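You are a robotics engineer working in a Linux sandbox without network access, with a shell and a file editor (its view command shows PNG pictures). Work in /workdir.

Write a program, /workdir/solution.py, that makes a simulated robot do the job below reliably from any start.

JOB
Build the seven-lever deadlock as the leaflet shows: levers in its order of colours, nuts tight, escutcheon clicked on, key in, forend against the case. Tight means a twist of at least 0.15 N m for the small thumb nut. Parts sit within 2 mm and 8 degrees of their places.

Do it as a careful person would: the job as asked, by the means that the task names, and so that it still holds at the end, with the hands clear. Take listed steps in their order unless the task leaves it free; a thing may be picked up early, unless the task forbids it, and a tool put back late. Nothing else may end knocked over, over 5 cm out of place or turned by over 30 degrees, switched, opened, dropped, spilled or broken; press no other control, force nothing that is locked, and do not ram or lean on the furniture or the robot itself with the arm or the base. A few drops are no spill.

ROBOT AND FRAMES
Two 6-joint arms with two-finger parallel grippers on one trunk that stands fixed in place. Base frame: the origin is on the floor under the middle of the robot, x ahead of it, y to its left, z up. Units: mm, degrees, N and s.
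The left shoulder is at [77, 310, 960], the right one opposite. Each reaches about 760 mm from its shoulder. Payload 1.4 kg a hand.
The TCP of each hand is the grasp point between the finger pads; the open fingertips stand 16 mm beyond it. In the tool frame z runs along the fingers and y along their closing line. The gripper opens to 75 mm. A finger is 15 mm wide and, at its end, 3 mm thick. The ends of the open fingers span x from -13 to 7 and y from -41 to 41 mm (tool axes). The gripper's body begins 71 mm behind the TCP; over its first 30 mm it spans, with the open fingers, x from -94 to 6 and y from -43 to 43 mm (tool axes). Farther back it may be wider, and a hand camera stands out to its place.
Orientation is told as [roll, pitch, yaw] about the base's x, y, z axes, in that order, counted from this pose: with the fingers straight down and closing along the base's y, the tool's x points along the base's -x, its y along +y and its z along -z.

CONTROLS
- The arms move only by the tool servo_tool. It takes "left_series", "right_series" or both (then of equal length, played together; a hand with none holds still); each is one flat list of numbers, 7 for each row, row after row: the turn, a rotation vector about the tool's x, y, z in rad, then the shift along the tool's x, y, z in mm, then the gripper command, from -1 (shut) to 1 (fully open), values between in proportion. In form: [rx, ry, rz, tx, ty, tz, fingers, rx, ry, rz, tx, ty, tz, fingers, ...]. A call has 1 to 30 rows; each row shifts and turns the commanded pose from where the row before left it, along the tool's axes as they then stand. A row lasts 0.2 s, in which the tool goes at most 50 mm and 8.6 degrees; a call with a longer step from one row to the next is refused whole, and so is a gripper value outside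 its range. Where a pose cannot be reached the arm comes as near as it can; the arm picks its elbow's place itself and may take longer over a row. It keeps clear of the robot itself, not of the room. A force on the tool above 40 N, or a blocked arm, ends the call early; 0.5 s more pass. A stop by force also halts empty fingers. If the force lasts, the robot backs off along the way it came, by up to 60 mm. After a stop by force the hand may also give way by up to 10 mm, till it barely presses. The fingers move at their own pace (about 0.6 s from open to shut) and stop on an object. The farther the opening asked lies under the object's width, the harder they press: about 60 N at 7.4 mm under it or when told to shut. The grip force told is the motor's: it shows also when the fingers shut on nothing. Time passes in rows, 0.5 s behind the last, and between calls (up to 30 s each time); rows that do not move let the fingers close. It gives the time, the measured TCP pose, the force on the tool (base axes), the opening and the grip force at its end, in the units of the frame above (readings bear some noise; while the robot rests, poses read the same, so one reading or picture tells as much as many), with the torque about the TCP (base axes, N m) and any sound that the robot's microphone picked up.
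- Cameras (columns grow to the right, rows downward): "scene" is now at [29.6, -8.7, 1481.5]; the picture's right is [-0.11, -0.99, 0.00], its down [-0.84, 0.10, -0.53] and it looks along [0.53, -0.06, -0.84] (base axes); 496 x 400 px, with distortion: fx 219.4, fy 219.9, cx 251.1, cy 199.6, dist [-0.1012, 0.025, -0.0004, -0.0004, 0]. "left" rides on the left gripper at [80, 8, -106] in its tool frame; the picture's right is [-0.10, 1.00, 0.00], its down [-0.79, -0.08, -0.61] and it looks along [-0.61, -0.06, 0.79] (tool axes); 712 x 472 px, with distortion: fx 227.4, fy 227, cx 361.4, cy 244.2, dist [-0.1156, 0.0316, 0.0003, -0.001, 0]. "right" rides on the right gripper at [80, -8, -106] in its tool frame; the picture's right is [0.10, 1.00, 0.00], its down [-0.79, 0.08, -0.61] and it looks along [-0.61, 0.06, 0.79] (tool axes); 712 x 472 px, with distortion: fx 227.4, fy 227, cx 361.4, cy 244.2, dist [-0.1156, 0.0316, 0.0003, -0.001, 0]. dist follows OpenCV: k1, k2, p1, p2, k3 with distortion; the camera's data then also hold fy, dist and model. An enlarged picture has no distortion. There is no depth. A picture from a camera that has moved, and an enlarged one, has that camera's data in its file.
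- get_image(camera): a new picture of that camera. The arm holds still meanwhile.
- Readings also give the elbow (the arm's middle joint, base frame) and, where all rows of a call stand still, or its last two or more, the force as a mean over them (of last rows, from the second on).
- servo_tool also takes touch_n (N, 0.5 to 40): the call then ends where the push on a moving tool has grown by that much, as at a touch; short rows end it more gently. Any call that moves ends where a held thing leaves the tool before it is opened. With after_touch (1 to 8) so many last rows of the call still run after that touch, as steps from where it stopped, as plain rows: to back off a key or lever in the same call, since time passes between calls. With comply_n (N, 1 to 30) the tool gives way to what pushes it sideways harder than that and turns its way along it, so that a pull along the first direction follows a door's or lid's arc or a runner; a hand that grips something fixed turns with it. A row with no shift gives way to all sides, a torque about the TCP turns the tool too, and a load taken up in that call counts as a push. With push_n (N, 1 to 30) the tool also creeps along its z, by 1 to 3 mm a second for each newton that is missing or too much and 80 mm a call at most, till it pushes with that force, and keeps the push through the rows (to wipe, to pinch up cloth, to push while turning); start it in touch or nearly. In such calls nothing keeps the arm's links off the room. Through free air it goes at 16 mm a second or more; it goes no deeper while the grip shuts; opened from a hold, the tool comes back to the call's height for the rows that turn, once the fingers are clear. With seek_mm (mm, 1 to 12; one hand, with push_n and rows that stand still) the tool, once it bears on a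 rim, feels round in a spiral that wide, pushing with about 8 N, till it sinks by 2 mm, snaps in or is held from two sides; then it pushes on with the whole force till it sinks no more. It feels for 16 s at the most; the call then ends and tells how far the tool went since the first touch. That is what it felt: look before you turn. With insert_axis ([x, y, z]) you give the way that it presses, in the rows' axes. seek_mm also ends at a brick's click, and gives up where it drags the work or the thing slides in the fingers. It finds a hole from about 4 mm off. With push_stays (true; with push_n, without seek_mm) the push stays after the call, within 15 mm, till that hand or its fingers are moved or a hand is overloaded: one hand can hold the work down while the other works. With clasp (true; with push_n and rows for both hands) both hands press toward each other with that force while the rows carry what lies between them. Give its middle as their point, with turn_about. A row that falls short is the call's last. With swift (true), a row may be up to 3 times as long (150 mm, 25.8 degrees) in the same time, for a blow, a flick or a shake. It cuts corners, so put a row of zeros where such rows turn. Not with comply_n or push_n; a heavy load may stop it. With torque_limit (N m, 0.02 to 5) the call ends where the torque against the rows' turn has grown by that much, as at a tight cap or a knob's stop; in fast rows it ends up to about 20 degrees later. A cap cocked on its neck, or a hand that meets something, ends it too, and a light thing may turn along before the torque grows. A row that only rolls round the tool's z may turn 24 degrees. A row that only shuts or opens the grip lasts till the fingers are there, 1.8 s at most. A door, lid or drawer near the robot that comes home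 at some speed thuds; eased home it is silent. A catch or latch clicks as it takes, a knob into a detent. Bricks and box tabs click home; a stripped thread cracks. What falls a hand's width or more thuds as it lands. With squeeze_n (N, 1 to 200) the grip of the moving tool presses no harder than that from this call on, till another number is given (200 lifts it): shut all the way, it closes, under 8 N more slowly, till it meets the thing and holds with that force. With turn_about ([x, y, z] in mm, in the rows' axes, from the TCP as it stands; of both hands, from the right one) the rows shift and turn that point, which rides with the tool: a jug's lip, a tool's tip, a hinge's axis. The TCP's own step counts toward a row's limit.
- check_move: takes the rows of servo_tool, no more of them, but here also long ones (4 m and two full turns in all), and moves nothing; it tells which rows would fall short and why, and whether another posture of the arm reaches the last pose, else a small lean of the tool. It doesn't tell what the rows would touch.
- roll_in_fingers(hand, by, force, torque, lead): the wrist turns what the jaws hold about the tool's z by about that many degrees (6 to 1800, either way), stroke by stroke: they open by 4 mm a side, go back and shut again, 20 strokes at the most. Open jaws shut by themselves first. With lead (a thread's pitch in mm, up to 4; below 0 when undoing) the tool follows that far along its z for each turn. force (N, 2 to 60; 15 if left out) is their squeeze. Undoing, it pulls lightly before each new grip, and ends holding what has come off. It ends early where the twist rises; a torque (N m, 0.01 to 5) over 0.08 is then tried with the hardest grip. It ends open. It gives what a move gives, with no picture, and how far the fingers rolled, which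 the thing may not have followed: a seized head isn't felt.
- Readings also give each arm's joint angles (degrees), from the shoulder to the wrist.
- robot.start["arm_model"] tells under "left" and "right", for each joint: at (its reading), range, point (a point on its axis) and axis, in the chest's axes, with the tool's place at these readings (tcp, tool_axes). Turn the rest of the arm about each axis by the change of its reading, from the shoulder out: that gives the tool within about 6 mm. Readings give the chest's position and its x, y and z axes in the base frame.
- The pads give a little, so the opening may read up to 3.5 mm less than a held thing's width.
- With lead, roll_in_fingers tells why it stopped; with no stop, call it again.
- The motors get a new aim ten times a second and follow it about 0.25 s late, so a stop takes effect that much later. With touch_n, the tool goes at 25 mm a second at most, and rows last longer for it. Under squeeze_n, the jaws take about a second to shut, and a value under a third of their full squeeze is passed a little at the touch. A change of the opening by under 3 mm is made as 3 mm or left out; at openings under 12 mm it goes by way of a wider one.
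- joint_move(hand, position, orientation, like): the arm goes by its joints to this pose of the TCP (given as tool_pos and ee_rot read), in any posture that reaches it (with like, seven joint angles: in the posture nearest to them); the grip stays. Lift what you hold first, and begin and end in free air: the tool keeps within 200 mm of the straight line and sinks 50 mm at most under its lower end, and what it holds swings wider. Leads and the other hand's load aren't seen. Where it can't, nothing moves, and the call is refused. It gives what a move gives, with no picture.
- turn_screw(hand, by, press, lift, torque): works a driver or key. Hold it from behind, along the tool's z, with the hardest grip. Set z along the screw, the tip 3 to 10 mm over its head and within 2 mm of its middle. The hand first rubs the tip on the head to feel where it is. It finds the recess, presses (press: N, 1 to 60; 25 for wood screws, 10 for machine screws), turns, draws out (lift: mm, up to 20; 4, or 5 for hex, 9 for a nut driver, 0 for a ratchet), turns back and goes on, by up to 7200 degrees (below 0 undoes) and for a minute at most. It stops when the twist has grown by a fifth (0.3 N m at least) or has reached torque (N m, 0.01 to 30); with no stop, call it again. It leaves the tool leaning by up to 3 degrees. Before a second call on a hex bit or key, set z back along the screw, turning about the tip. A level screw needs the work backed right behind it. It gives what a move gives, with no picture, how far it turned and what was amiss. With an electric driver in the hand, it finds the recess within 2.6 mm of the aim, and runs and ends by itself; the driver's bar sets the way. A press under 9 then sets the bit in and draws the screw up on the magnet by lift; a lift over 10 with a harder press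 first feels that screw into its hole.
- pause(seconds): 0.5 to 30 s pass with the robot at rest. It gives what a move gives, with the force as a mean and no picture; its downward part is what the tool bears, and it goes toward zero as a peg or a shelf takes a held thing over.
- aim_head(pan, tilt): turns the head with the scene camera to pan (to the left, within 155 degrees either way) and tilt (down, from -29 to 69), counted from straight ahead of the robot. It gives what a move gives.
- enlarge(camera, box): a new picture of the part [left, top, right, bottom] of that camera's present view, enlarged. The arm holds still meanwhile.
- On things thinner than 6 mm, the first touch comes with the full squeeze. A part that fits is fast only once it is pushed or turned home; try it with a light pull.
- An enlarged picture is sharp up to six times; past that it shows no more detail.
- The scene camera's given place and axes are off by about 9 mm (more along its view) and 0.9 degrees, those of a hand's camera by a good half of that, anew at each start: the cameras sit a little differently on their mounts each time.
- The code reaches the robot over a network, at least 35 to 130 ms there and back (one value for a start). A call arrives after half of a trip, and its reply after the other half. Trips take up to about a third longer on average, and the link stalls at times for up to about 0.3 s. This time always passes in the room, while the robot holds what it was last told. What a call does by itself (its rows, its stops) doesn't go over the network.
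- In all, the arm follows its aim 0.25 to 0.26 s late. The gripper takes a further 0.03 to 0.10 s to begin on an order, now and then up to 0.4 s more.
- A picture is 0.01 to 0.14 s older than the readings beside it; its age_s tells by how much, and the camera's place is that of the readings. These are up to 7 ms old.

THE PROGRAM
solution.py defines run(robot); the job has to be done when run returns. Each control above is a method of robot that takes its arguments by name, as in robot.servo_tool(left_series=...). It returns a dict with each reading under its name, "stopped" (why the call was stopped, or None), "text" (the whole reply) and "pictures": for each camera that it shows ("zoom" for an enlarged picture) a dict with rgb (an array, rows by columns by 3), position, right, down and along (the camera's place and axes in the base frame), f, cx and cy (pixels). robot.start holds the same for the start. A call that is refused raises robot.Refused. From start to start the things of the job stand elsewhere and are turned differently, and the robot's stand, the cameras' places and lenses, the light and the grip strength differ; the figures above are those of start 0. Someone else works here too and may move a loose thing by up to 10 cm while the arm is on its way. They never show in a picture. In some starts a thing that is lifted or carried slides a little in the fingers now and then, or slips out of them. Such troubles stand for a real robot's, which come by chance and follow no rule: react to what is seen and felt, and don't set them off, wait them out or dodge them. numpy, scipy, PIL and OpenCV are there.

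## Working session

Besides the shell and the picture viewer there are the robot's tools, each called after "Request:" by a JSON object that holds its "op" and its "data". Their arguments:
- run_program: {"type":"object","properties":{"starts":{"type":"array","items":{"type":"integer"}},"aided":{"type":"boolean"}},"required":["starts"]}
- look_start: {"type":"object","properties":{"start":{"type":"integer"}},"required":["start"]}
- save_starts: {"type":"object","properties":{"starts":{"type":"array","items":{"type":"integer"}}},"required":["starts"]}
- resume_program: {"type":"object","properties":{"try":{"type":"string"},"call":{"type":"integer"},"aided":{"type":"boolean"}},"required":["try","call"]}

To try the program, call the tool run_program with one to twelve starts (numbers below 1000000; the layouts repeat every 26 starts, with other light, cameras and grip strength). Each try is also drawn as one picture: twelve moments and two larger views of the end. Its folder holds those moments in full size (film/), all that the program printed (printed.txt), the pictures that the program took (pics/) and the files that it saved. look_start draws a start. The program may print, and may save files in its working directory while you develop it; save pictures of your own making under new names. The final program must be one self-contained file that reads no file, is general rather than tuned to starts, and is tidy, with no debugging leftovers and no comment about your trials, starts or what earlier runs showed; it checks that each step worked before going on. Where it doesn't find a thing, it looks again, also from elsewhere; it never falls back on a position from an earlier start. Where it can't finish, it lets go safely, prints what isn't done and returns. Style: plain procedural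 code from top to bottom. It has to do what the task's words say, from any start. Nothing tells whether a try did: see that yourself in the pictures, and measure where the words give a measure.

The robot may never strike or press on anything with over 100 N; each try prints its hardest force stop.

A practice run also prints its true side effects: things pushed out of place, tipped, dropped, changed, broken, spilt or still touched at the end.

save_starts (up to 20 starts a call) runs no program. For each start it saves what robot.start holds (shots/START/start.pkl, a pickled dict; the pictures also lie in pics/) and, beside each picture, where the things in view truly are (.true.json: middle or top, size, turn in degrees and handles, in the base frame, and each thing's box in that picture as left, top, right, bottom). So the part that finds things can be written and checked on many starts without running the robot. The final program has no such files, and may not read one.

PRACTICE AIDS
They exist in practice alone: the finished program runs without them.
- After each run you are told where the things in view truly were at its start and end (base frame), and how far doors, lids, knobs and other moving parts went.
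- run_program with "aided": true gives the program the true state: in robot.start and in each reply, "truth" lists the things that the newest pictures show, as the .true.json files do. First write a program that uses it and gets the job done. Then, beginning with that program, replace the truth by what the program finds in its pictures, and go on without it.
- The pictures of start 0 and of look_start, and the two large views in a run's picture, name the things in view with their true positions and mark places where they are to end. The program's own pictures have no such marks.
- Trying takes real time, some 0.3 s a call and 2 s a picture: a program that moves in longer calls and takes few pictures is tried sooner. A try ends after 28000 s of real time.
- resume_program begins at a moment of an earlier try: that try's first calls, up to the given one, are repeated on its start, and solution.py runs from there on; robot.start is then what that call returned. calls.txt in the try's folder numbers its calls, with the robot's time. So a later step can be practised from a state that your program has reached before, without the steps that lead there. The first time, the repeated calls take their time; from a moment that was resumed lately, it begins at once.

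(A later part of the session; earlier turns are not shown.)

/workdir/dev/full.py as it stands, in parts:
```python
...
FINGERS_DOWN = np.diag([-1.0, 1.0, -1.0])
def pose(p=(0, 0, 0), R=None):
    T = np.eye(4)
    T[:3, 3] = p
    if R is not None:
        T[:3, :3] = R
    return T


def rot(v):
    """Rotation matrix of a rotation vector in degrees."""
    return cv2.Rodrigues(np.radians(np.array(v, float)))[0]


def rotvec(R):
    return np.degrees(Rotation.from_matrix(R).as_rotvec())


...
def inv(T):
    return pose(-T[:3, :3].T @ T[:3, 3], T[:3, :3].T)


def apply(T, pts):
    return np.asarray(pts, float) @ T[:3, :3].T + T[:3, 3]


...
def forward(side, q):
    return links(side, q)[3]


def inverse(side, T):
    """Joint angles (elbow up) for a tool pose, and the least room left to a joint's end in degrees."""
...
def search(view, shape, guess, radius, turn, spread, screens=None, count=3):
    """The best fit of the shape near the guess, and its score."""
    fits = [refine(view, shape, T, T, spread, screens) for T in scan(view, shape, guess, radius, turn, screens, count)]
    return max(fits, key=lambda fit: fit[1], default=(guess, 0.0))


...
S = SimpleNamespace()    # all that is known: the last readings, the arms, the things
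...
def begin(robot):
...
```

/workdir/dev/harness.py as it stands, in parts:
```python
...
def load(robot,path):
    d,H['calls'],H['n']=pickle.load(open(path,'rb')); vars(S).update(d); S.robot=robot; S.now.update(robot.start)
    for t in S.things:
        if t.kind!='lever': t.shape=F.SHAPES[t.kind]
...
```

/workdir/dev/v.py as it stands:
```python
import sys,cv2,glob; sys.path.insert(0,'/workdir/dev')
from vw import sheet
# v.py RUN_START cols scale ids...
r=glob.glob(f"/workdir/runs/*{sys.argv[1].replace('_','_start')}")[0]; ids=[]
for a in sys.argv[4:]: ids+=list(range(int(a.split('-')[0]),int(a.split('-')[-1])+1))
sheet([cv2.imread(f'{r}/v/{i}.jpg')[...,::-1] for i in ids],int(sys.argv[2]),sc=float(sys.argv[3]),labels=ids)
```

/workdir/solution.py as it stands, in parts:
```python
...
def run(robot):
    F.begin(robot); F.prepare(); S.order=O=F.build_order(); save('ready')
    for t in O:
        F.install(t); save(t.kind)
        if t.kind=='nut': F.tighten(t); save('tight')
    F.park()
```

```bash
cd /workdir; grep -E " v(10[2-8]) " runs/026_start9/log.txt | cut -c1-120 | grep -v height; grep -E " v(14[0-8]) " runs/026_start10/log.txt | grep lock| cut -c1-120; python3 dev/v.py 26_9 3 0.7 103 104 106; cp pics/m.png pics/a.png;  python3 dev/v.py 26_10 3 0.7 140 145 148; python3 -c "
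import cv2,numpy as np
cv2.imwrite('pics/m.png',np.vstack([cv2.imread('pics/a.png'),cv2.imread('pics/m.png')]))"
```

```text
329 651s v102 lock 0.43 [0.2 0.3 -0.4|0.5 -0.1 0.0]
329 651s v102 in hand nut 0.92 [-0.1 0.0 0.1|-0.1 0.1 -0.0]
329 651s v102 peck 1 -4.74 [-0.1 -0.0 6.4|0.2 -0.7 -0.0]
330 654s v102 sink 0 6.36 6.51 2.49 (0.30 1.30 2.10)
330 654s v102 before release 5.00 (6.51 2.49)
335 660s v103 lock 0.63 [-2.2 -1.0 0.2|0.1 -0.1 0.3]
335 660s v103 seated nut 0.89 0.63 [-0.4 -0.0 7.4|-0.1 -0.1 -0.0]
335 660s v103 CHECKPOINT nut real 827
335 660s v103 stroke left 25 [484.6 18.6 811.7|-83.3 144.3 11.0]
339 675s v104 lock 0.14 [1.1 -1.2 2.0|0.1 0.0 -0.3]
356 734s v105 lock 0.22 [0.6 -9.7 0.6|0.1 -0.1 0.2]
373 791s v106 lock 0.14 [0.6 -5.5 -2.9|-0.0 0.1 0.1]
390 849s v107 lock 0.29 [-1.3 -9.0 -0.7|0.1 -0.3 -0.1]
406 904s v108 lock 0.19 [1.6 -9.4 -1.6|-0.1 -0.1 0.3]
414 830s v140 lock 0.53 [-1.4 -2.0 -1.4|-0.5 -0.5 -0.2]
431 887s v141 lock 0.50 [-4.0 3.1 -1.6|0.1 -0.0 0.3]
448 944s v142 lock 0.46 [7.8 -3.7 1.1|-0.2 -0.3 -0.1]
465 998s v143 lock 0.50 [-2.5 -1.4 -0.9|-0.2 0.1 -0.4]
482 1056s v144 lock 0.51 [-3.9 4.7 0.3|0.2 0.2 0.5]
499 1115s v145 lock 0.49 [-3.4 2.4 0.2|0.3 0.2 0.3]
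516 1176s v146 lock 0.45 [4.3 -2.9 0.5|-0.1 -0.2 -0.4]
533 1236s v147 lock 0.48 [1.1 -1.0 -0.2|-0.2 -0.1 -0.1]
550 1296s v148 lock 0.47 [-0.0 -2.4 -0.6|0.0 0.1 -0.2]
```

View /workdir/pics/m.png

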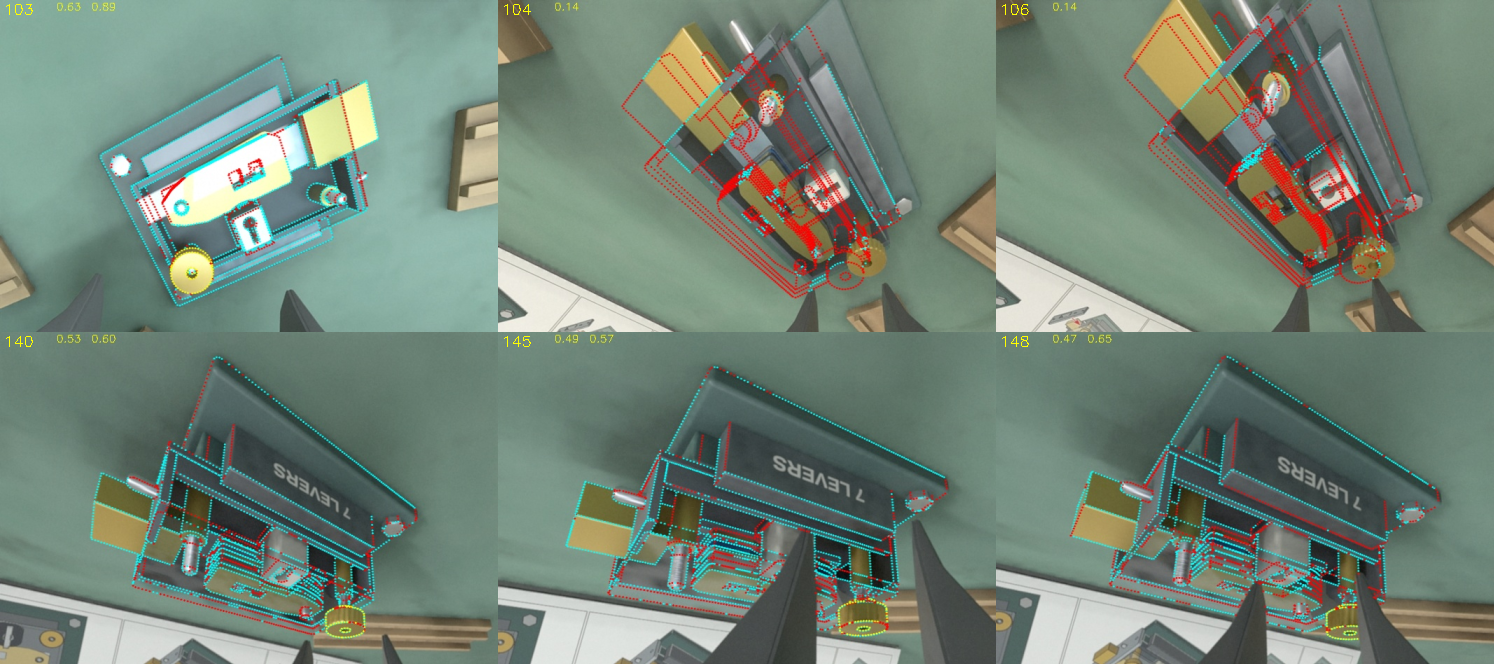

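```bash
cd /workdir/dev; cat > b1.py <<'EOF'
import pickle,sys,glob,re,numpy as np
import full as F
np.set_printoptions(precision=1,suppress=True,linewidth=200,sign=' ',floatmode='fixed')
def rows(run,ids):
    r=glob.glob(f"/workdir/runs/*{run.replace('_','_start')}")[0]
    cp=pickle.load(open(sorted(glob.glob(r+'/cp_*.pkl'))[-1],'rb'))[0]
    case=[t for t in cp['things'] if t.kind=='case'][0].pose
    for n in ids:
        d=pickle.load(open(f'{r}/v/{n}.pkl','rb')); side=d['name']
        true=d['pose']@F.inv(cp['arms'][side].mount)
        q0=F.inverse(side,d['hand'])[0]; q1=F.inverse(side,true)[0]
        print(n,side[0],q0.round(),'dq',q1-q0,'mm',(true-d['hand'])[:3,3])
    print(cp['arms'][side].usual)
rows('26_10',range(140,149)); rows('26_6',range(95,105,2)); rows('26_12',range(97,105,2))
EOF
python3 b1.py; grep -E "^(41[4-9]|42[0-9]|43[01]) " ../runs/026_start10/glide.txt | cut -c1-190
```

```text
140 l [  37.0   65.0   41.0   69.0  124.0   81.0] dq [ 0.3  1.3 -2.7  1.7  0.7  0.6] mm [ 1.2 -2.2  1.4]
141 l [  36.0   66.0   43.0   64.0  123.0   82.0] dq [ 0.5 -0.0 -0.4  0.6 -0.0  0.3] mm [-2.9 -3.9  1.6]
142 l [  38.0   66.0   44.0   62.0  126.0   80.0] dq [-0.7 -0.9  2.0 -1.6  0.3 -0.8] mm [ 3.3  7.3 -0.9]
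143 l [  37.0   65.0   44.0   64.0  125.0   80.0] dq [ 0.2  1.0 -2.1  1.3  0.1  0.8] mm [ 0.9 -2.5  0.7]
144 l [  38.0   66.0   43.0   70.0  122.0   80.0] dq [ 0.5 -0.6  1.2 -0.5 -0.2  0.1] mm [-4.2 -3.3 -0.2]
145 l [  38.0   66.0   44.0   66.0  117.0   80.0] dq [ 0.3  0.1 -0.3  0.3 -0.3 -0.0] mm [-2.1 -2.9  0.0]
146 l [  40.0   67.0   44.0   68.0  120.0   80.0] dq [-0.4  0.0  0.1 -0.2  0.2 -0.0] mm [ 2.6  3.7 -0.6]
147 l [  40.0   65.0   44.0   68.0  122.0   79.0] dq [-0.0 -0.2  0.4 -0.3  0.2  0.1] mm [ 0.6  0.9  0.0]
148 l [  40.0   65.0   44.0   63.0  122.0   81.0] dq [-0.2  0.8 -1.7  0.9 -0.1  0.0] mm [ 2.4 -0.0  0.6]
[-0.9  0.5 -0.5 -0.0 -1.7  1.7]
95 r [ 21.0  69.0  35.0  70.0  45.0 -81.0] dq [-0.2  0.5 -0.8  0.7 -0.2 -0.6] mm [ 0.5 -1.6 -0.8]
97 r [ 21.0  69.0  38.0  67.0  45.0 -81.0] dq [ 0.0  0.3 -1.3  0.9  0.0  0.1] mm [ 0.9  0.3  2.8]
99 r [ 21.0  69.0  39.0  66.0  45.0 -81.0] dq [-0.2 -0.1  0.2 -0.3 -0.2  0.2] mm [ 1.2 -1.2  0.4]
101 r [ 21.0  69.0  39.0  66.0  45.0 -81.0] dq [-0.2  0.1 -0.0 -0.1  0.0  0.1] mm [ 1.2 -1.8 -0.5]
103 r [ 21.0  69.0  39.0  66.0  45.0 -82.0] dq [ 0.0 -0.5  0.8 -0.8  0.3  0.6] mm [ 0.5 -0.1  0.8]
[-0.8 -0.1  0.0 -0.7 -0.9 -0.2]
97 l [  23.0   43.0   79.0   58.0   90.0  106.0] dq [ 0.2  0.5 -1.2  0.9  0.3 -0.1] mm [ 1.2 -0.8  0.8]
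99 l [  23.0   44.0   81.0   54.0   90.0  105.0] dq [-0.0 -0.1 -0.1  0.1  0.2  0.2] mm [ 0.6  0.5  0.5]
101 l [  23.0   45.0   81.0   55.0   90.0  105.0] dq [ 0.1  0.1 -0.5  0.5  0.0  0.2] mm [ 0.6 -0.7  1.3]
103 l [  23.0   45.0   81.0   54.0   90.0  105.0] dq [ 0.0  0.1 -0.2  0.2  0.0  0.1] mm [ 0.3 -0.2  0.3]
[ 0.1  0.4 -0.1  2.4  1.4 -1.1]
415 l 7 F want [-0.75  1.69  0.38 -2.06 -0.41 -1.15] err [ 0.58 -1.99  4.80 -1.69  0.13  0.37] lag [-0.31  4.31 -7.48  4.44 -0.21 -0.28] mm [-9.60  1.00 -4.10] f [ 0.00 -2.00  3.00]
420 l 21 C want [ -13.99    1.05   -2.63    1.67  -68.66 -160.17] err [-0.88 -1.44  4.25 -2.98 -1.29  0.08] lag [ 0.12  4.82 -7.57  6.23  1.66 -0.42] mm [-0.20  5.00 -4.90] f [-3.00  0.00  3
422 l 21 F want [ 14.60   1.13  -4.11   3.25  70.48 160.06] err [ 0.92 -0.99  2.69  2.62 -2.32 -0.92] lag [-1.40  4.37 -6.01  0.63  3.05  1.11] mm [-24.70   0.20  -6.00] f [-10.00   2.00   6
423 l 10 F want [-0.92  0.99 -2.69 -2.62  2.32  0.92] err [ 0.88 -1.69  4.05  1.58 -2.24 -0.65] lag [-2.01  5.07 -7.37  0.12  3.91  1.20] mm [-24.20   0.50  -5.80] f [-7.00 -1.00  5.00]
428 l 21 C want [ -14.39    1.64   -3.46    1.64  -65.54 -160.69] err [-1.32 -1.24  4.89 -1.17 -2.31  3.14] lag [-1.55  4.62 -8.21 -1.05  5.13 -1.79] mm [-11.80  10.50  -8.60] f [ 1.00 -4.00
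430 l 21 F want [ 15.05   1.12  -4.96  -3.13  72.63 157.17] err [-0.68 -1.46  3.95 -3.93 -2.05  1.48] lag [-1.92  4.84 -7.27  1.71  5.23  0.40] mm [ 2.80 -1.70 -6.30] f [-10.00   1.00   6.00
```

```bash
cd /workdir/dev; awk '$2=="l" && $1>340 && $1<416' ../runs/026_start10/glide.txt | tail -7 | sed 's/want.*err/err/' | cut -c1-170; grep -E "^(41[0-5]) " ../runs/026_start10/calls.txt | cut -c1-200; grep "!" ../runs/026_start10/log.txt | cut -c1-200; python3 - <<'EOF'
import pickle,glob,numpy as np
np.set_printoptions(precision=1,suppress=True,linewidth=200)
for f in sorted(glob.glob('../runs/026_start10/cp_*.pkl'),key=lambda s:int(s.split('_')[-1][:-4]))[-2:]:
    d=pickle.load(open(f,'rb'))[0]; a=d['arms']['left']; print(f,a.aim,a.bias,a.offset,d['now']['left_joint angles'])
EOF
```

```text
355 l 14 C err [ 0.06 -1.74  3.31 -2.52 -0.19 -0.16] lag [-0.12  2.53 -4.81  3.36  0.00 -0.11] mm [-2.10  0.20  1.40] f [-1.00  1.00  4.00]
357 l 6 C err [ 0.14 -1.43  1.61 -1.08 -0.11  0.10] lag [ 0.08  2.22 -3.12  1.92  0.28 -0.32] mm [-0.90 -1.60  6.00] f [-4.00  3.00  3.00]
358 l 2 C err [ 0.03 -1.24  2.57 -2.45 -0.05 -0.14] lag [ 0.19  2.03 -4.07  3.29  0.22 -0.07] mm [-0.30 -0.20  0.80] f [ 2.00 -2.00  2.00]
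360 l 9 F err [ 0.05 -1.40  3.07 -1.88 -0.14  0.06] lag [-0.11  1.42 -5.21  3.22  0.12 -0.17] mm [-3.90  1.50 -1.70] f [-3.00  2.00 -1.00]
363 l 28 F err [-1.29  0.46 -0.78  0.18  0.17 -1.50] lag [ 1.21  0.12 -1.90  1.91 -0.30  1.21] mm [-2.00  7.40  1.20] f [ 1.00  0.00 -0.00]
413 l 25 F err [ 0.43 -2.92  6.20 -3.56 -0.30  0.54] lag [ 0.29  4.08 -9.21  5.08  0.46  0.29] mm [-5.70 -1.80 -2.40] f [-2.00  2.00  0.00]
415 l 7 F err [ 0.58 -1.99  4.80 -1.69  0.13  0.37] lag [-0.31  4.31 -7.48  4.44 -0.21 -0.28] mm [-9.60  1.00 -4.10] f [ 0.00 -2.00  3.00]
410 817.2 s servo_tool
411 817.4 s enlarge
412 824.4 s servo_tool
413 830.0 s servo_tool
414 830.1 s enlarge
415 833.2 s servo_tool
../runs/026_start10/cp_387.pkl [-35.2   3.8  98.6  77.6  91.6 -38. ] [ 0.6  0.8 -2.7  1.8 -0.   0.6] [-0.9  0.5 -0.5 -0.  -1.7  1.7] [-36.4, 3.6, 0.0, 100.6, 75.7, 91.8, -39.3]
../runs/026_start10/cp_411.pkl [-35.2   3.8  98.6  77.6  91.6 -38. ] [ 0.6  0.8 -2.7  1.8 -0.   0.6] [-0.9  0.5 -0.5 -0.  -1.7  1.7] [-36.4, 3.6, 0.0, 100.6, 75.7, 91.8, -39.3]
```

```bash
cd /workdir; for r in runs/026_*; do echo -n "${r#runs/026_} "; grep " locate " $r/log.txt | sed -E 's/.* locate (...)[a-z]* \([^)]*\) \[([^|]*)\|.*/\1 \2/' | awk '{printf "%s %.0f/%.0f ", $1, sqrt($2*$2+$3*$3), $4}'; echo; done; python3 - <<'EOF'
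import pickle,glob,numpy as np,sys
sys.path.insert(0,'/workdir/dev'); import full as F
np.set_printoptions(precision=1,suppress=True,linewidth=200)
for r in sorted(glob.glob('runs/026_*')):
    f=sorted(glob.glob(r+'/cp_*.pkl'),key=lambda s:int(s.split('_')[-1][:-4]))[0]
    d=pickle.load(open(f,'rb'))[0]; print(r[-7:],[t for t in d['things'] if t.kind=='case'][0].pose[:2,3],d['arms']['left'].usual,d['arms']['right'].usual,end=' ')
    print([round(max([x[2] for x in pickle.load(open(f'{r}/v/{n}.pkl','rb'))['fits']],default=0),1).item() for n in range(8,18)])
EOF
```

```text
start1 gui 3/-1 sli 2/-0 lev 1/-3 lev 2/-3 lev 2/-3 lev 1/-2 lev 1/-2 lev 1/-2 lev 1/-2 cov 2/2 nut 11/0 nut 4/-2 nut 3/-2 esc 3/-2 
start10 gui 6/-4 gui 1/-4 sli 4/0 sli 8/-2 sli 0/-2 lev 6/-2 lev 1/-2 lev 4/-3 lev 4/-4 lev 1/-2 lev 5/-2 lev 1/-4 lev 1/-3 cov 6/-5 cov 0/-4 nut 7/-2 nut 2/-2 
start12 gui 1/1 sli 3/1 lev 2/-1 lev 1/-2 lev 1/-2 lev 2/-1 lev 1/-2 lev 1/-1 lev 0/-3 lev 2/-2 cov 4/-2 nut 1/-2 nut 3/-1 esc 1/-2 key 4/-1 for 2/-1 
start5 gui 0/0 sli 4/-2 
start6 gui 2/2 sli 2/1 lev 3/-3 lev 3/-2 lev 8/0 lev 1/0 lev 5/-2 lev 3/-3 lev 2/-2 lev 4/-2 lev 2/-2 lev 1/-2 cov 3/-0 nut 1/-1 
start7 gui 7/-1 gui 1/-1 
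start8 gui 3/-2 sli 4/1 lev 2/-2 lev 2/-2 lev 1/-2 lev 2/-1 lev 2/-2 lev 1/-2 lev 2/-1 
start9 gui 3/-1 sli 2/-2 lev 13/-2 lev 6/-8 lev 2/-7 lev 15/-4 lev 1/-6 lev 17/-5 lev 0/-5 lev 3/-3 lev 11/-0 lev 4/-1 lev 7/-2 lev 2/-2 lev 3/-3 cov 3/-2 nut 4/-2 
_start1 [373.7  43.4] [ 2.  -0.4  0.9  0.3  2.4 -3.9] [-0.7 -0.   1.2  3.3  1.5  2.8] [0.7, 0.7, 0.6, 0.7, 0.8, 0.4, 0.6, 0.5, 0.7, 0.8]
start10 [540.7  -7.9] [-0.9  0.5 -0.5 -0.  -1.7  1.7] [ 0.1 -1.2  1.9 -2.   1.3 -0.5] [0.6, 0.6, 0.6, 0.7, 0.7, 0.6, 0.6, 0.6, 0.7, 0.6]
start12 [476.8  46. ] [ 0.1  0.4 -0.1  2.4  1.4 -1.1] [-0.  -0.3  1.   1.5  0.1  0.3] [0.7, 0.7, 0.6, 0.8, 0.7, 0.6, 0.5, 0.7, 0.7, 0.8]
_start5 [431.4 106.7] [-1.8 -0.7  1.4  1.1  0.4 -0.9] [ 2.  -1.   1.2 -3.   0.2 -1.2] [0.6, 0.5, 0.6, 0.7, 0.6, 0.6, 0.4, 0.5, 0.9, 0.8]
_start6 [542.5 -57.9] [-0.8  0.5 -0.7 -0.5 -1.8  1.5] [-0.8 -0.1  0.  -0.7 -0.9 -0.2] [0.5, 0.5, 0.6, 0.7, 0.6, 0.6, 0.6, 0.6, 0.8, 0.8]
_start7 [380.    0.8] [-1.3 -0.5  1.5  1.1 -0.5 -0.2] [ 1.6 -0.4  0.5 -0.8  1.3  2.8] [0.5, 0.5, 0.5, 0.7, 0.7, 0.7, 0.7, 0.6, 0.8, 0.7]
_start8 [484.5  44.7] [-0.1  0.  -0.2  0.5  0.3  1.4] [-0.7  0.2  0.2  1.1 -1.1  0.2] [0.6, 0.6, 0.6, 0.7, 0.6, 0.6, 0.6, 0.7, 0.8, 0.8]
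_start9 [501.1 -19.2] [-0.   1.8 -2.4 -6.5 -1.7  1.9] [-2.2 -0.3  0.4 -1.  -0.2 -0.9] [0.2, 0.6, 0.6, 0.2, 0.3, 0.6, 0.6, 0.7, 0.8, 0.8]
```

```bash
cd /workdir; python3 dev/v.py 26_9 4 0.6 4 5 8 9 10 11 12 33
```

```text
(no output)
```

View /workdir/pics/m.png

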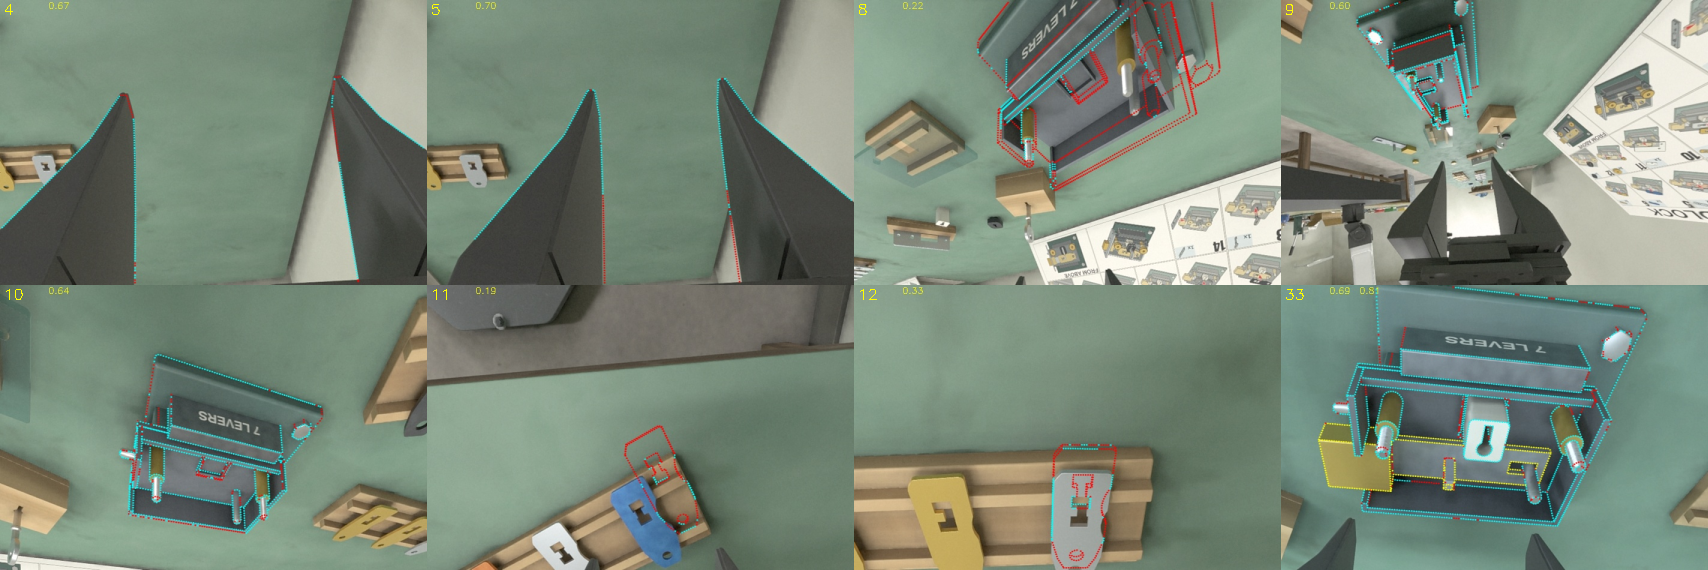

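```bash
cd /workdir; cat dev/p1.py dev/p2.py; cat > solution.py <<'EOF'
import sys; sys.path.insert(0,'/workdir/dev')
from harness import *
import re
@guard
def run(robot):
    F.begin(robot); out=[]
    C0=F.forward('left',S.arms['left'].aim)
    for z in (760,800):
      for yaw,lean,tilt in [(-90,0,0),(-90,0,12),(-90,0,-12),(-90,-30,0),(0,0,0),(0,15,0),(0,25,0),(0,35,0),(-45,0,0),(-45,25,0),(-60,-30,0),(-120,-30,0)]:
        R=F.rot((0,0,yaw))@F.FINGERS_DOWN@F.rot((tilt,0,0))@F.rot((0,lean,0))
        xs=np.r_[330,np.arange(290,120,-6)]
        rows=[];C=C0
        for x in xs:
            T=F.pose((x,170,z),R); D=F.inv(C)@T; C=T; rows+= [*np.radians(F.rotvec(D[:3,:3])),*D[:3,3],1.0]
        r=robot.check_move(left_series=[float(v) for v in rows])
        out.append((z,yaw,lean,tilt,xs,r['text']))
    pickle.dump(out,open('cm.pkl','wb'))
EOF
```

```text
import pickle,sys,time,numpy as np,full as F
from full import S,SimpleNamespace as NS
np.set_printoptions(precision=1,suppress=True,linewidth=200)
L=pickle.load(open('layouts.pkl','rb'))
NM={'deadlock slide':'slide','key guide':'guide','keyhole escutcheon':'escutcheon','deadlock lever':'lever','small thumb nut':'nut','deadlock cover':'cover','deadlock key':'key','deadlock forend':'forend'}
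for n in map(int,sys.argv[1:]):
    cx,cy=L[n]['case'] if n!=18 else (541,-100)
    S.things=[NS(kind='case',shape=F.SHAPES['case'],stand=None,built=True,pose=F.flat(cx,cy,740,-90))]; S.stands=[]; S.held=None; S.working=None
    for t in L[n]['things']:
        k=NM.get(t['name'])
        if k: S.things.append(NS(kind=k,shape=F.SHAPES[k],stand=F.STANDS[k][1] if k in F.STANDS else None,built=False,pose=F.flat(*t['centre'][:2],t['foot_top_z'][0],t['yaw']),colour=np.zeros(3)))
    S.colours=np.zeros((7,3)); o=[]; t0=time.time()
    for t in F.build_order():
        p=F.plan_for(t)
        if p is None: o.append(t.kind[:3]+f':NONE{t.pose[:2,3]}')
        else:
            z=p.grip.pose[:3,:3]; c=p.here+(p.there if p.spot is None else 0); o+=[f"{t.kind[:3]}:{p.side[0]}{c:.0f}"+('S' if p.spot is not None else '')]*bool(c>9 or p.spot is not None); S.working=p.side
        if t.stand is not None: S.stands.append(F.placed(t.stand,t.pose))
        t.pose=t.seat; t.stand=None; t.built=True
    print(n,*o,f'{time.time()-t0:.0f}s')
import pickle,sys,time,numpy as np,full as F
from full import S,SimpleNamespace as NS
np.set_printoptions(precision=1,suppress=True,linewidth=200)
L=pickle.load(open('layouts.pkl','rb'))
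NM={'deadlock slide':'slide','key guide':'guide','keyhole escutcheon':'escutcheon','deadlock lever':'lever','small thumb nut':'nut','deadlock cover':'cover','deadlock key':'key','deadlock forend':'forend'}
def setup(n):
    cx,cy=L[n]['case']
    S.things=[NS(kind='case',shape=F.SHAPES['case'],stand=None,built=True,pose=F.flat(cx,cy,740,-90))]; S.stands=[]; S.held=None; S.working=None
    for t in L[n]['things']:
        k=NM.get(t['name'])
        if k: S.things.append(NS(kind=k,shape=F.SHAPES[k],stand=F.STANDS[k][1] if k in F.STANDS else None,built=False,pose=F.flat(*t['centre'][:2],t['foot_top_z'][0],t['yaw']),colour=np.zeros(3)))
    S.colours=np.zeros((7,3)); return F.build_order()
def done(t):
    if t.stand is not None: S.stands.append(F.placed(t.stand,t.pose))
    t.pose=t.seat; t.stand=None; t.built=True
if __name__=='__main__':
  for n in range(20):
    O=setup(n)
    for t in O[:-1]: done(t)
    t=O[-1]; maps=(F.height_maps(),F.height_maps(t)); out=[]
    for side in F.SIGN:
      for yaw in (90,-90):
        a=b=c=''
        for lean in range(-80,81,10):
            G=F.pose(R=F.rot((0,0,yaw))@F.FINGERS_DOWN@F.rot((0,lean,0)))@F.flat(-.4,0,-10); G=F.shifted(G,(0,-40,18-F.apply(G,F.TIP_CORNERS)[:,2].min()))
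            g=NS(pose=G,width=4); p=F.pick_cost(side,g,t.pose,maps)[0]<np.inf; s=F.seat_cost(side,g,t,maps[1])[0]<np.inf
            rp=F.reach_cost(side,[t.pose@G])<np.inf; rs=F.reach_cost(side,[t.seat@G])<np.inf
            a+='P' if p else '-' if rp else '.'; b+='S' if s else '-' if rs else '.'
        if yaw==90: out.append(a+' '+b)
    print(f'{n:2}',*out,t.pose[:2,3],L[n]['case'][0].round(),sep='  ')
```

Request:
{"op": "run_program", "data": {"starts": [11], "aided": true}}

```text
start 11: the program ran to its end; ended at 12 s after 30 calls; force stops 0; side effects: none; picture: runs/027_start11/film.png
truly, at the start (base frame, mm): deadlock slide middle [267.0, -150.0, 751.0], turned -170.0 degrees; key guide middle [239.0, -441.0, 751.0], turned -116.0 degrees; deadlock lever middle [196.0, 157.0, 759.0], turned 176.0 degrees; deadlock lever middle [400.0, 192.0, 759.0], turned -157.0 degrees; deadlock lever middle [208.0, 272.0, 759.0], turned 175.0 degrees; deadlock lever middle [451.0, 87.0, 759.0], turned -152.0 degrees; deadlock lever middle [190.0, 99.0, 759.0], turned 171.0 degrees; deadlock lever middle [202.0, 214.0, 759.0], turned 175.0 degrees; deadlock lever middle [426.0, 139.0, 759.0], turned -152.0 degrees; deadlock cover middle [362.0, -249.0, 760.0], turned -102.0 degrees; deadlock key middle [470.0, -228.0, 781.0], turned -80.0 degrees; deadlock forend middle [459.0, -403.0, 763.0], turned -104.0 degrees; small thumb nut middle [286.0, -374.0, 745.0], turned 47.0 degrees; small thumb nut middle [235.0, -362.0, 745.0], turned -161.0 degrees; keyhole escutcheon middle [484.0, -296.0, 746.0], turned 171.0 degrees; cover rest middle [362.0, -249.0, 749.0], turned -102.0 degrees
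truly, at the end (base frame, mm): deadlock slide middle [267.0, -150.0, 751.0], turned -170.0 degrees; key guide middle [239.0, -441.0, 751.0], turned -116.0 degrees; deadlock lever middle [196.0, 157.0, 759.0], turned 176.0 degrees; deadlock lever middle [400.0, 192.0, 759.0], turned -157.0 degrees; deadlock lever middle [208.0, 272.0, 759.0], turned 175.0 degrees; deadlock lever middle [451.0, 87.0, 759.0], turned -152.0 degrees; deadlock lever middle [190.0, 99.0, 759.0], turned 171.0 degrees; deadlock lever middle [202.0, 214.0, 759.0], turned 175.0 degrees; deadlock lever middle [426.0, 139.0, 759.0], turned -152.0 degrees; deadlock cover middle [362.0, -249.0, 760.0], turned -102.0 degrees; deadlock key middle [470.0, -228.0, 781.0], turned -80.0 degrees; deadlock forend middle [459.0, -403.0, 763.0], turned -104.0 degrees; small thumb nut middle [286.0, -374.0, 745.0], turned 47.0 degrees; small thumb nut middle [235.0, -362.0, 745.0], turned -161.0 degrees; keyhole escutcheon middle [484.0, -296.0, 746.0], turned 171.0 degrees; latch plate middle [285.0, -711.0, 760.0], turned 3.0 degrees
```

```bash
cd /workdir; python3 - <<'EOF'
import pickle,re
o=pickle.load(open('runs/027_start11/cm.pkl','rb'))
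for k in (0,4): print(o[k][5][:700]); print()
for z,yaw,lean,tilt,xs,t in o:
    m=re.search(r'row (\d+)',t); print(z,yaw,lean,tilt,xs[int(m.group(1))-1] if m else None,re.sub(r'\s+',' ',t[m.start():m.start()+130]) if m else t[:60])
EOF
```

```text
left hand would fall short: row 13, 14, 15, 16, 17, 18, 19, 20, 21, 22, 23, 24, 25, 26, 27, 28, 29, 30 (row 13: the arm would meet the robot's body; short by 3.0 mm and 0.0 degrees; no clear posture reaches the last pose from here)

left hand would fall short: row 23, 24, 25, 26, 27, 28, 29, 30 (row 23: the arm would meet the robot's body; short by 7.0 mm and 0.0 degrees; no clear posture reaches the last pose from here)

760 -90 0 0 224 row 13, 14, 15, 16, 17, 18, 19, 20, 21, 22, 23, 24, 25, 26, 27, 28, 29, 30 (row 13: the arm would meet the robot's body; short by 
760 -90 0 12 212 row 15, 16, 17, 18, 19, 20, 21, 22, 23, 24, 25, 26, 27, 28, 29, 30 (row 15: the arm would meet the robot's body; short by 3.0 mm a
760 -90 0 -12 236 row 11, 12, 13, 14, 15, 16, 17, 18, 19, 20, 21, 22, 23, 24, 25, 26, 27, 28, 29, 30 (row 11: the arm would meet the robot's body; s
760 -90 -30 0 224 row 13, 14, 15, 16, 17, 18, 19, 20, 21, 22, 23, 24, 25, 26, 27, 28, 29, 30 (row 13: the arm would meet the robot's body; short by 
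760 0 0 0 164 row 23, 24, 25, 26, 27, 28, 29, 30 (row 23: the arm would meet the robot's body; short by 7.0 mm and 0.0 degrees; no clear posture
760 0 15 0 158 row 24, 25, 26, 27, 28, 29, 30 (row 24: the arm would meet the robot's body; short by 3.0 mm and 0.0 degrees; no clear posture rea
760 0 25 0 146 row 26, 27, 28, 29, 30 (row 26: the arm would meet the robot's body; short by 9.0 mm and 0.0 degrees; no clear posture reaches the
760 0 35 0 140 row 27, 28, 29, 30 (row 27: the arm would meet the robot's body; short by 7.0 mm and 0.0 degrees; no clear posture reaches the las
760 -45 0 0 206 row 16, 17, 18, 19, 20, 21, 22, 23, 24, 25, 26, 27, 28, 29, 30 (row 16: the arm would meet the robot's body; short by 6.0 mm and 0
760 -45 25 0 188 row 19, 20, 21, 22, 23, 24, 25, 26, 27, 28, 29, 30 (row 19: the arm would meet the robot's body; short by 8.0 mm and 0.0 degrees; 
760 -60 -30 0 230 row 12, 13, 14, 15, 16, 17, 18, 19, 20, 21, 22, 23, 24, 25, 26, 27, 28, 29, 30 (row 12: the arm would meet the robot's body; short
760 -120 -30 0 236 row 11, 12, 13, 14, 15, 16, 17, 18, 19, 20, 21, 22, 23, 24, 25, 26, 27, 28, 29, 30 (row 11: the arm would meet the robot's body; s
800 -90 0 0 224 row 13, 14, 15, 16, 17, 18, 19, 20, 21, 22, 23, 24, 25, 26, 27, 28, 29, 30 (row 13: the arm would meet the robot's body; short by 
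800 -90 0 12 206 row 16, 17, 18, 19, 20, 21, 22, 23, 24, 25, 26, 27, 28, 29, 30 (row 16: the arm would meet the robot's body; short by 7.0 mm and 0
800 -90 0 -12 236 row 11, 12, 13, 14, 15, 16, 17, 18, 19, 20, 21, 22, 23, 24, 25, 26, 27, 28, 29, 30 (row 11: the arm would meet the robot's body; s
800 -90 -30 0 218 row 14, 15, 16, 17, 18, 19, 20, 21, 22, 23, 24, 25, 26, 27, 28, 29, 30 (row 14: the arm would meet the robot's body; short by 9.0 
800 0 0 0 164 row 23, 24, 25, 26, 27, 28, 29, 30 (row 23: the arm would meet the robot's body; short by 7.0 mm and 0.0 degrees; no clear posture
800 0 15 0 164 row 23, 24, 25, 26, 27, 28, 29, 30 (row 23: the arm would meet the robot's body; short by 9.0 mm and 0.0 degrees; no clear posture
800 0 25 0 164 row 23, 24, 25, 26, 27, 28, 29, 30 (row 23: the arm would meet the robot's body; short by 9.0 mm and 0.0 degrees; no clear posture
800 0 35 0 170 row 22, 23, 24, 25, 26, 27, 28, 29, 30 (row 22: the arm would meet the robot's body; short by 6.0 mm and 0.0 degrees; no clear pos
800 -45 0 0 206 row 16, 17, 18, 19, 20, 21, 22, 23, 24, 25, 26, 27, 28, 29, 30 (row 16: the arm would meet the robot's body; short by 6.0 mm and 0
800 -45 25 0 194 row 18, 19, 20, 21, 22, 23, 24, 25, 26, 27, 28, 29, 30 (row 18: the arm would meet the robot's body; short by 6.0 mm and 0.0 degre
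800 -60 -30 0 230 row 12, 13, 14, 15, 16, 17, 18, 19, 20, 21, 22, 23, 24, 25, 26, 27, 28, 29, 30 (row 12: the arm would meet the robot's body; short
800 -120 -30 0 218 row 14, 15, 16, 17, 18, 19, 20, 21, 22, 23, 24, 25, 26, 27, 28, 29, 30 (row 14: the arm would meet the robot's body; short by 7.0 
```

```bash
cd /workdir; python3 -c "
import cv2,numpy as np
a=cv2.imread('runs/027_start11/film.png'); print(a.shape); b=cv2.imread('runs/027_start11/film/00_0s.png'); print(b.shape)
cv2.imwrite('pics/m.png',a[-a.shape[0]*45//100:])"; ls runs/027_start11/pics
```

```text
(1000, 1280, 3)
(400, 640, 3)
000_left.json
000_left.png
000_right.json
000_right.png
000_scene.json
000_scene.png
007_scene.json
007_scene.png
```

View /workdir/pics/m.png

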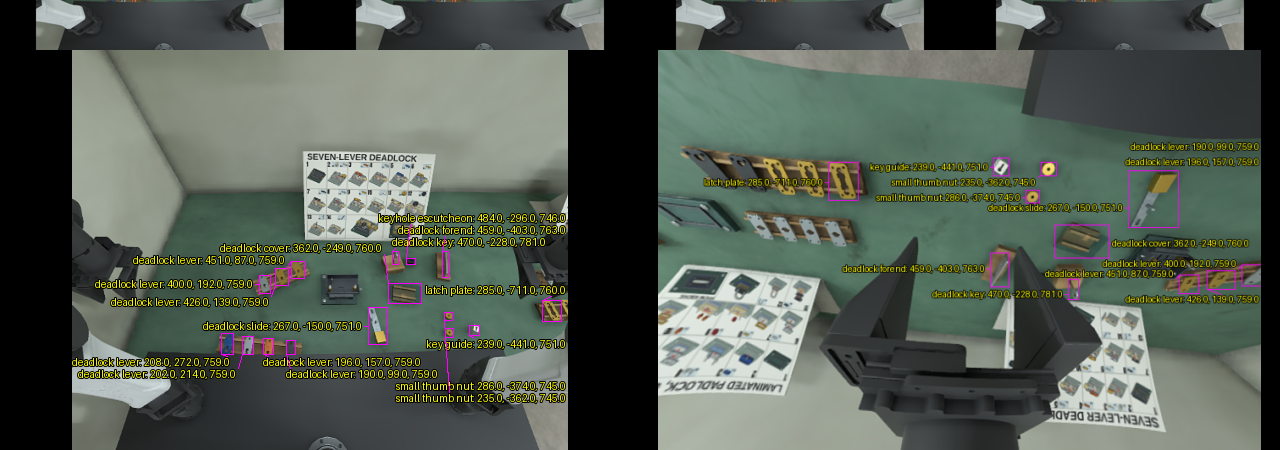

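```bash
cd /workdir; python3 - <<'EOF'
import glob,re,pickle,sys,numpy as np
sys.path.insert(0,'dev'); import full as F
for r in sorted(glob.glob('runs/026_*')):
    out=[];cur=None;last=None
    L=open(r+'/log.txt').read().split('\n')
    mounts=pickle.load(open(sorted(glob.glob(r+'/cp_*.pkl'))[0],'rb'))[0]['arms']
    for l in L:
        w=l.split()
        if len(w)<5: continue
        if w[3]=='plan': cur=w[4]; side=w[5]
        if cur=='lever' and w[3]=='peck': last=int(w[2][1:])
        if cur=='lever' and w[3]=='before':
            d=pickle.load(open(f'{r}/v/{last}.pkl','rb')); T=[f for f in d['fits'] if f[0]<400][-1][1]
            ih=mounts[side].mount@T; tip=F.apply(F.inv(ih),F.TIP_CORNERS)[:,2].min()
            out.append(f"{-tip:.1f}/{float(w[6].strip('(')):.1f}")
    print(r[-7:],*out)
EOF
```

```text
_start1 2.4/5.8 3.8/5.4 3.6/4.6 3.3/4.0 3.6/5.2 2.5/3.6 4.5/5.0
start10 1.9/5.4 1.0/4.0 2.9/5.7 0.9/3.7 2.2/4.7 2.9/5.5 3.3/4.9
start12 2.1/3.6 2.6/3.3 -1.3/1.0 2.4/3.3 3.6/4.0 3.5/3.5 2.8/3.0
_start5
_start6 -1.5/0.7 1.3/5.5 2.4/5.3 0.1/2.1 1.8/4.3 2.6/4.4 2.0/3.9
_start7
_start8 3.4/4.8 1.2/3.1 1.7/3.0 3.8/5.3 1.8/3.6 1.4/2.6
_start9 0.1/2.8 0.7/2.6 2.0/3.9 1.6/2.8 3.5/5.3 1.3/1.7 1.2/2.4
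```

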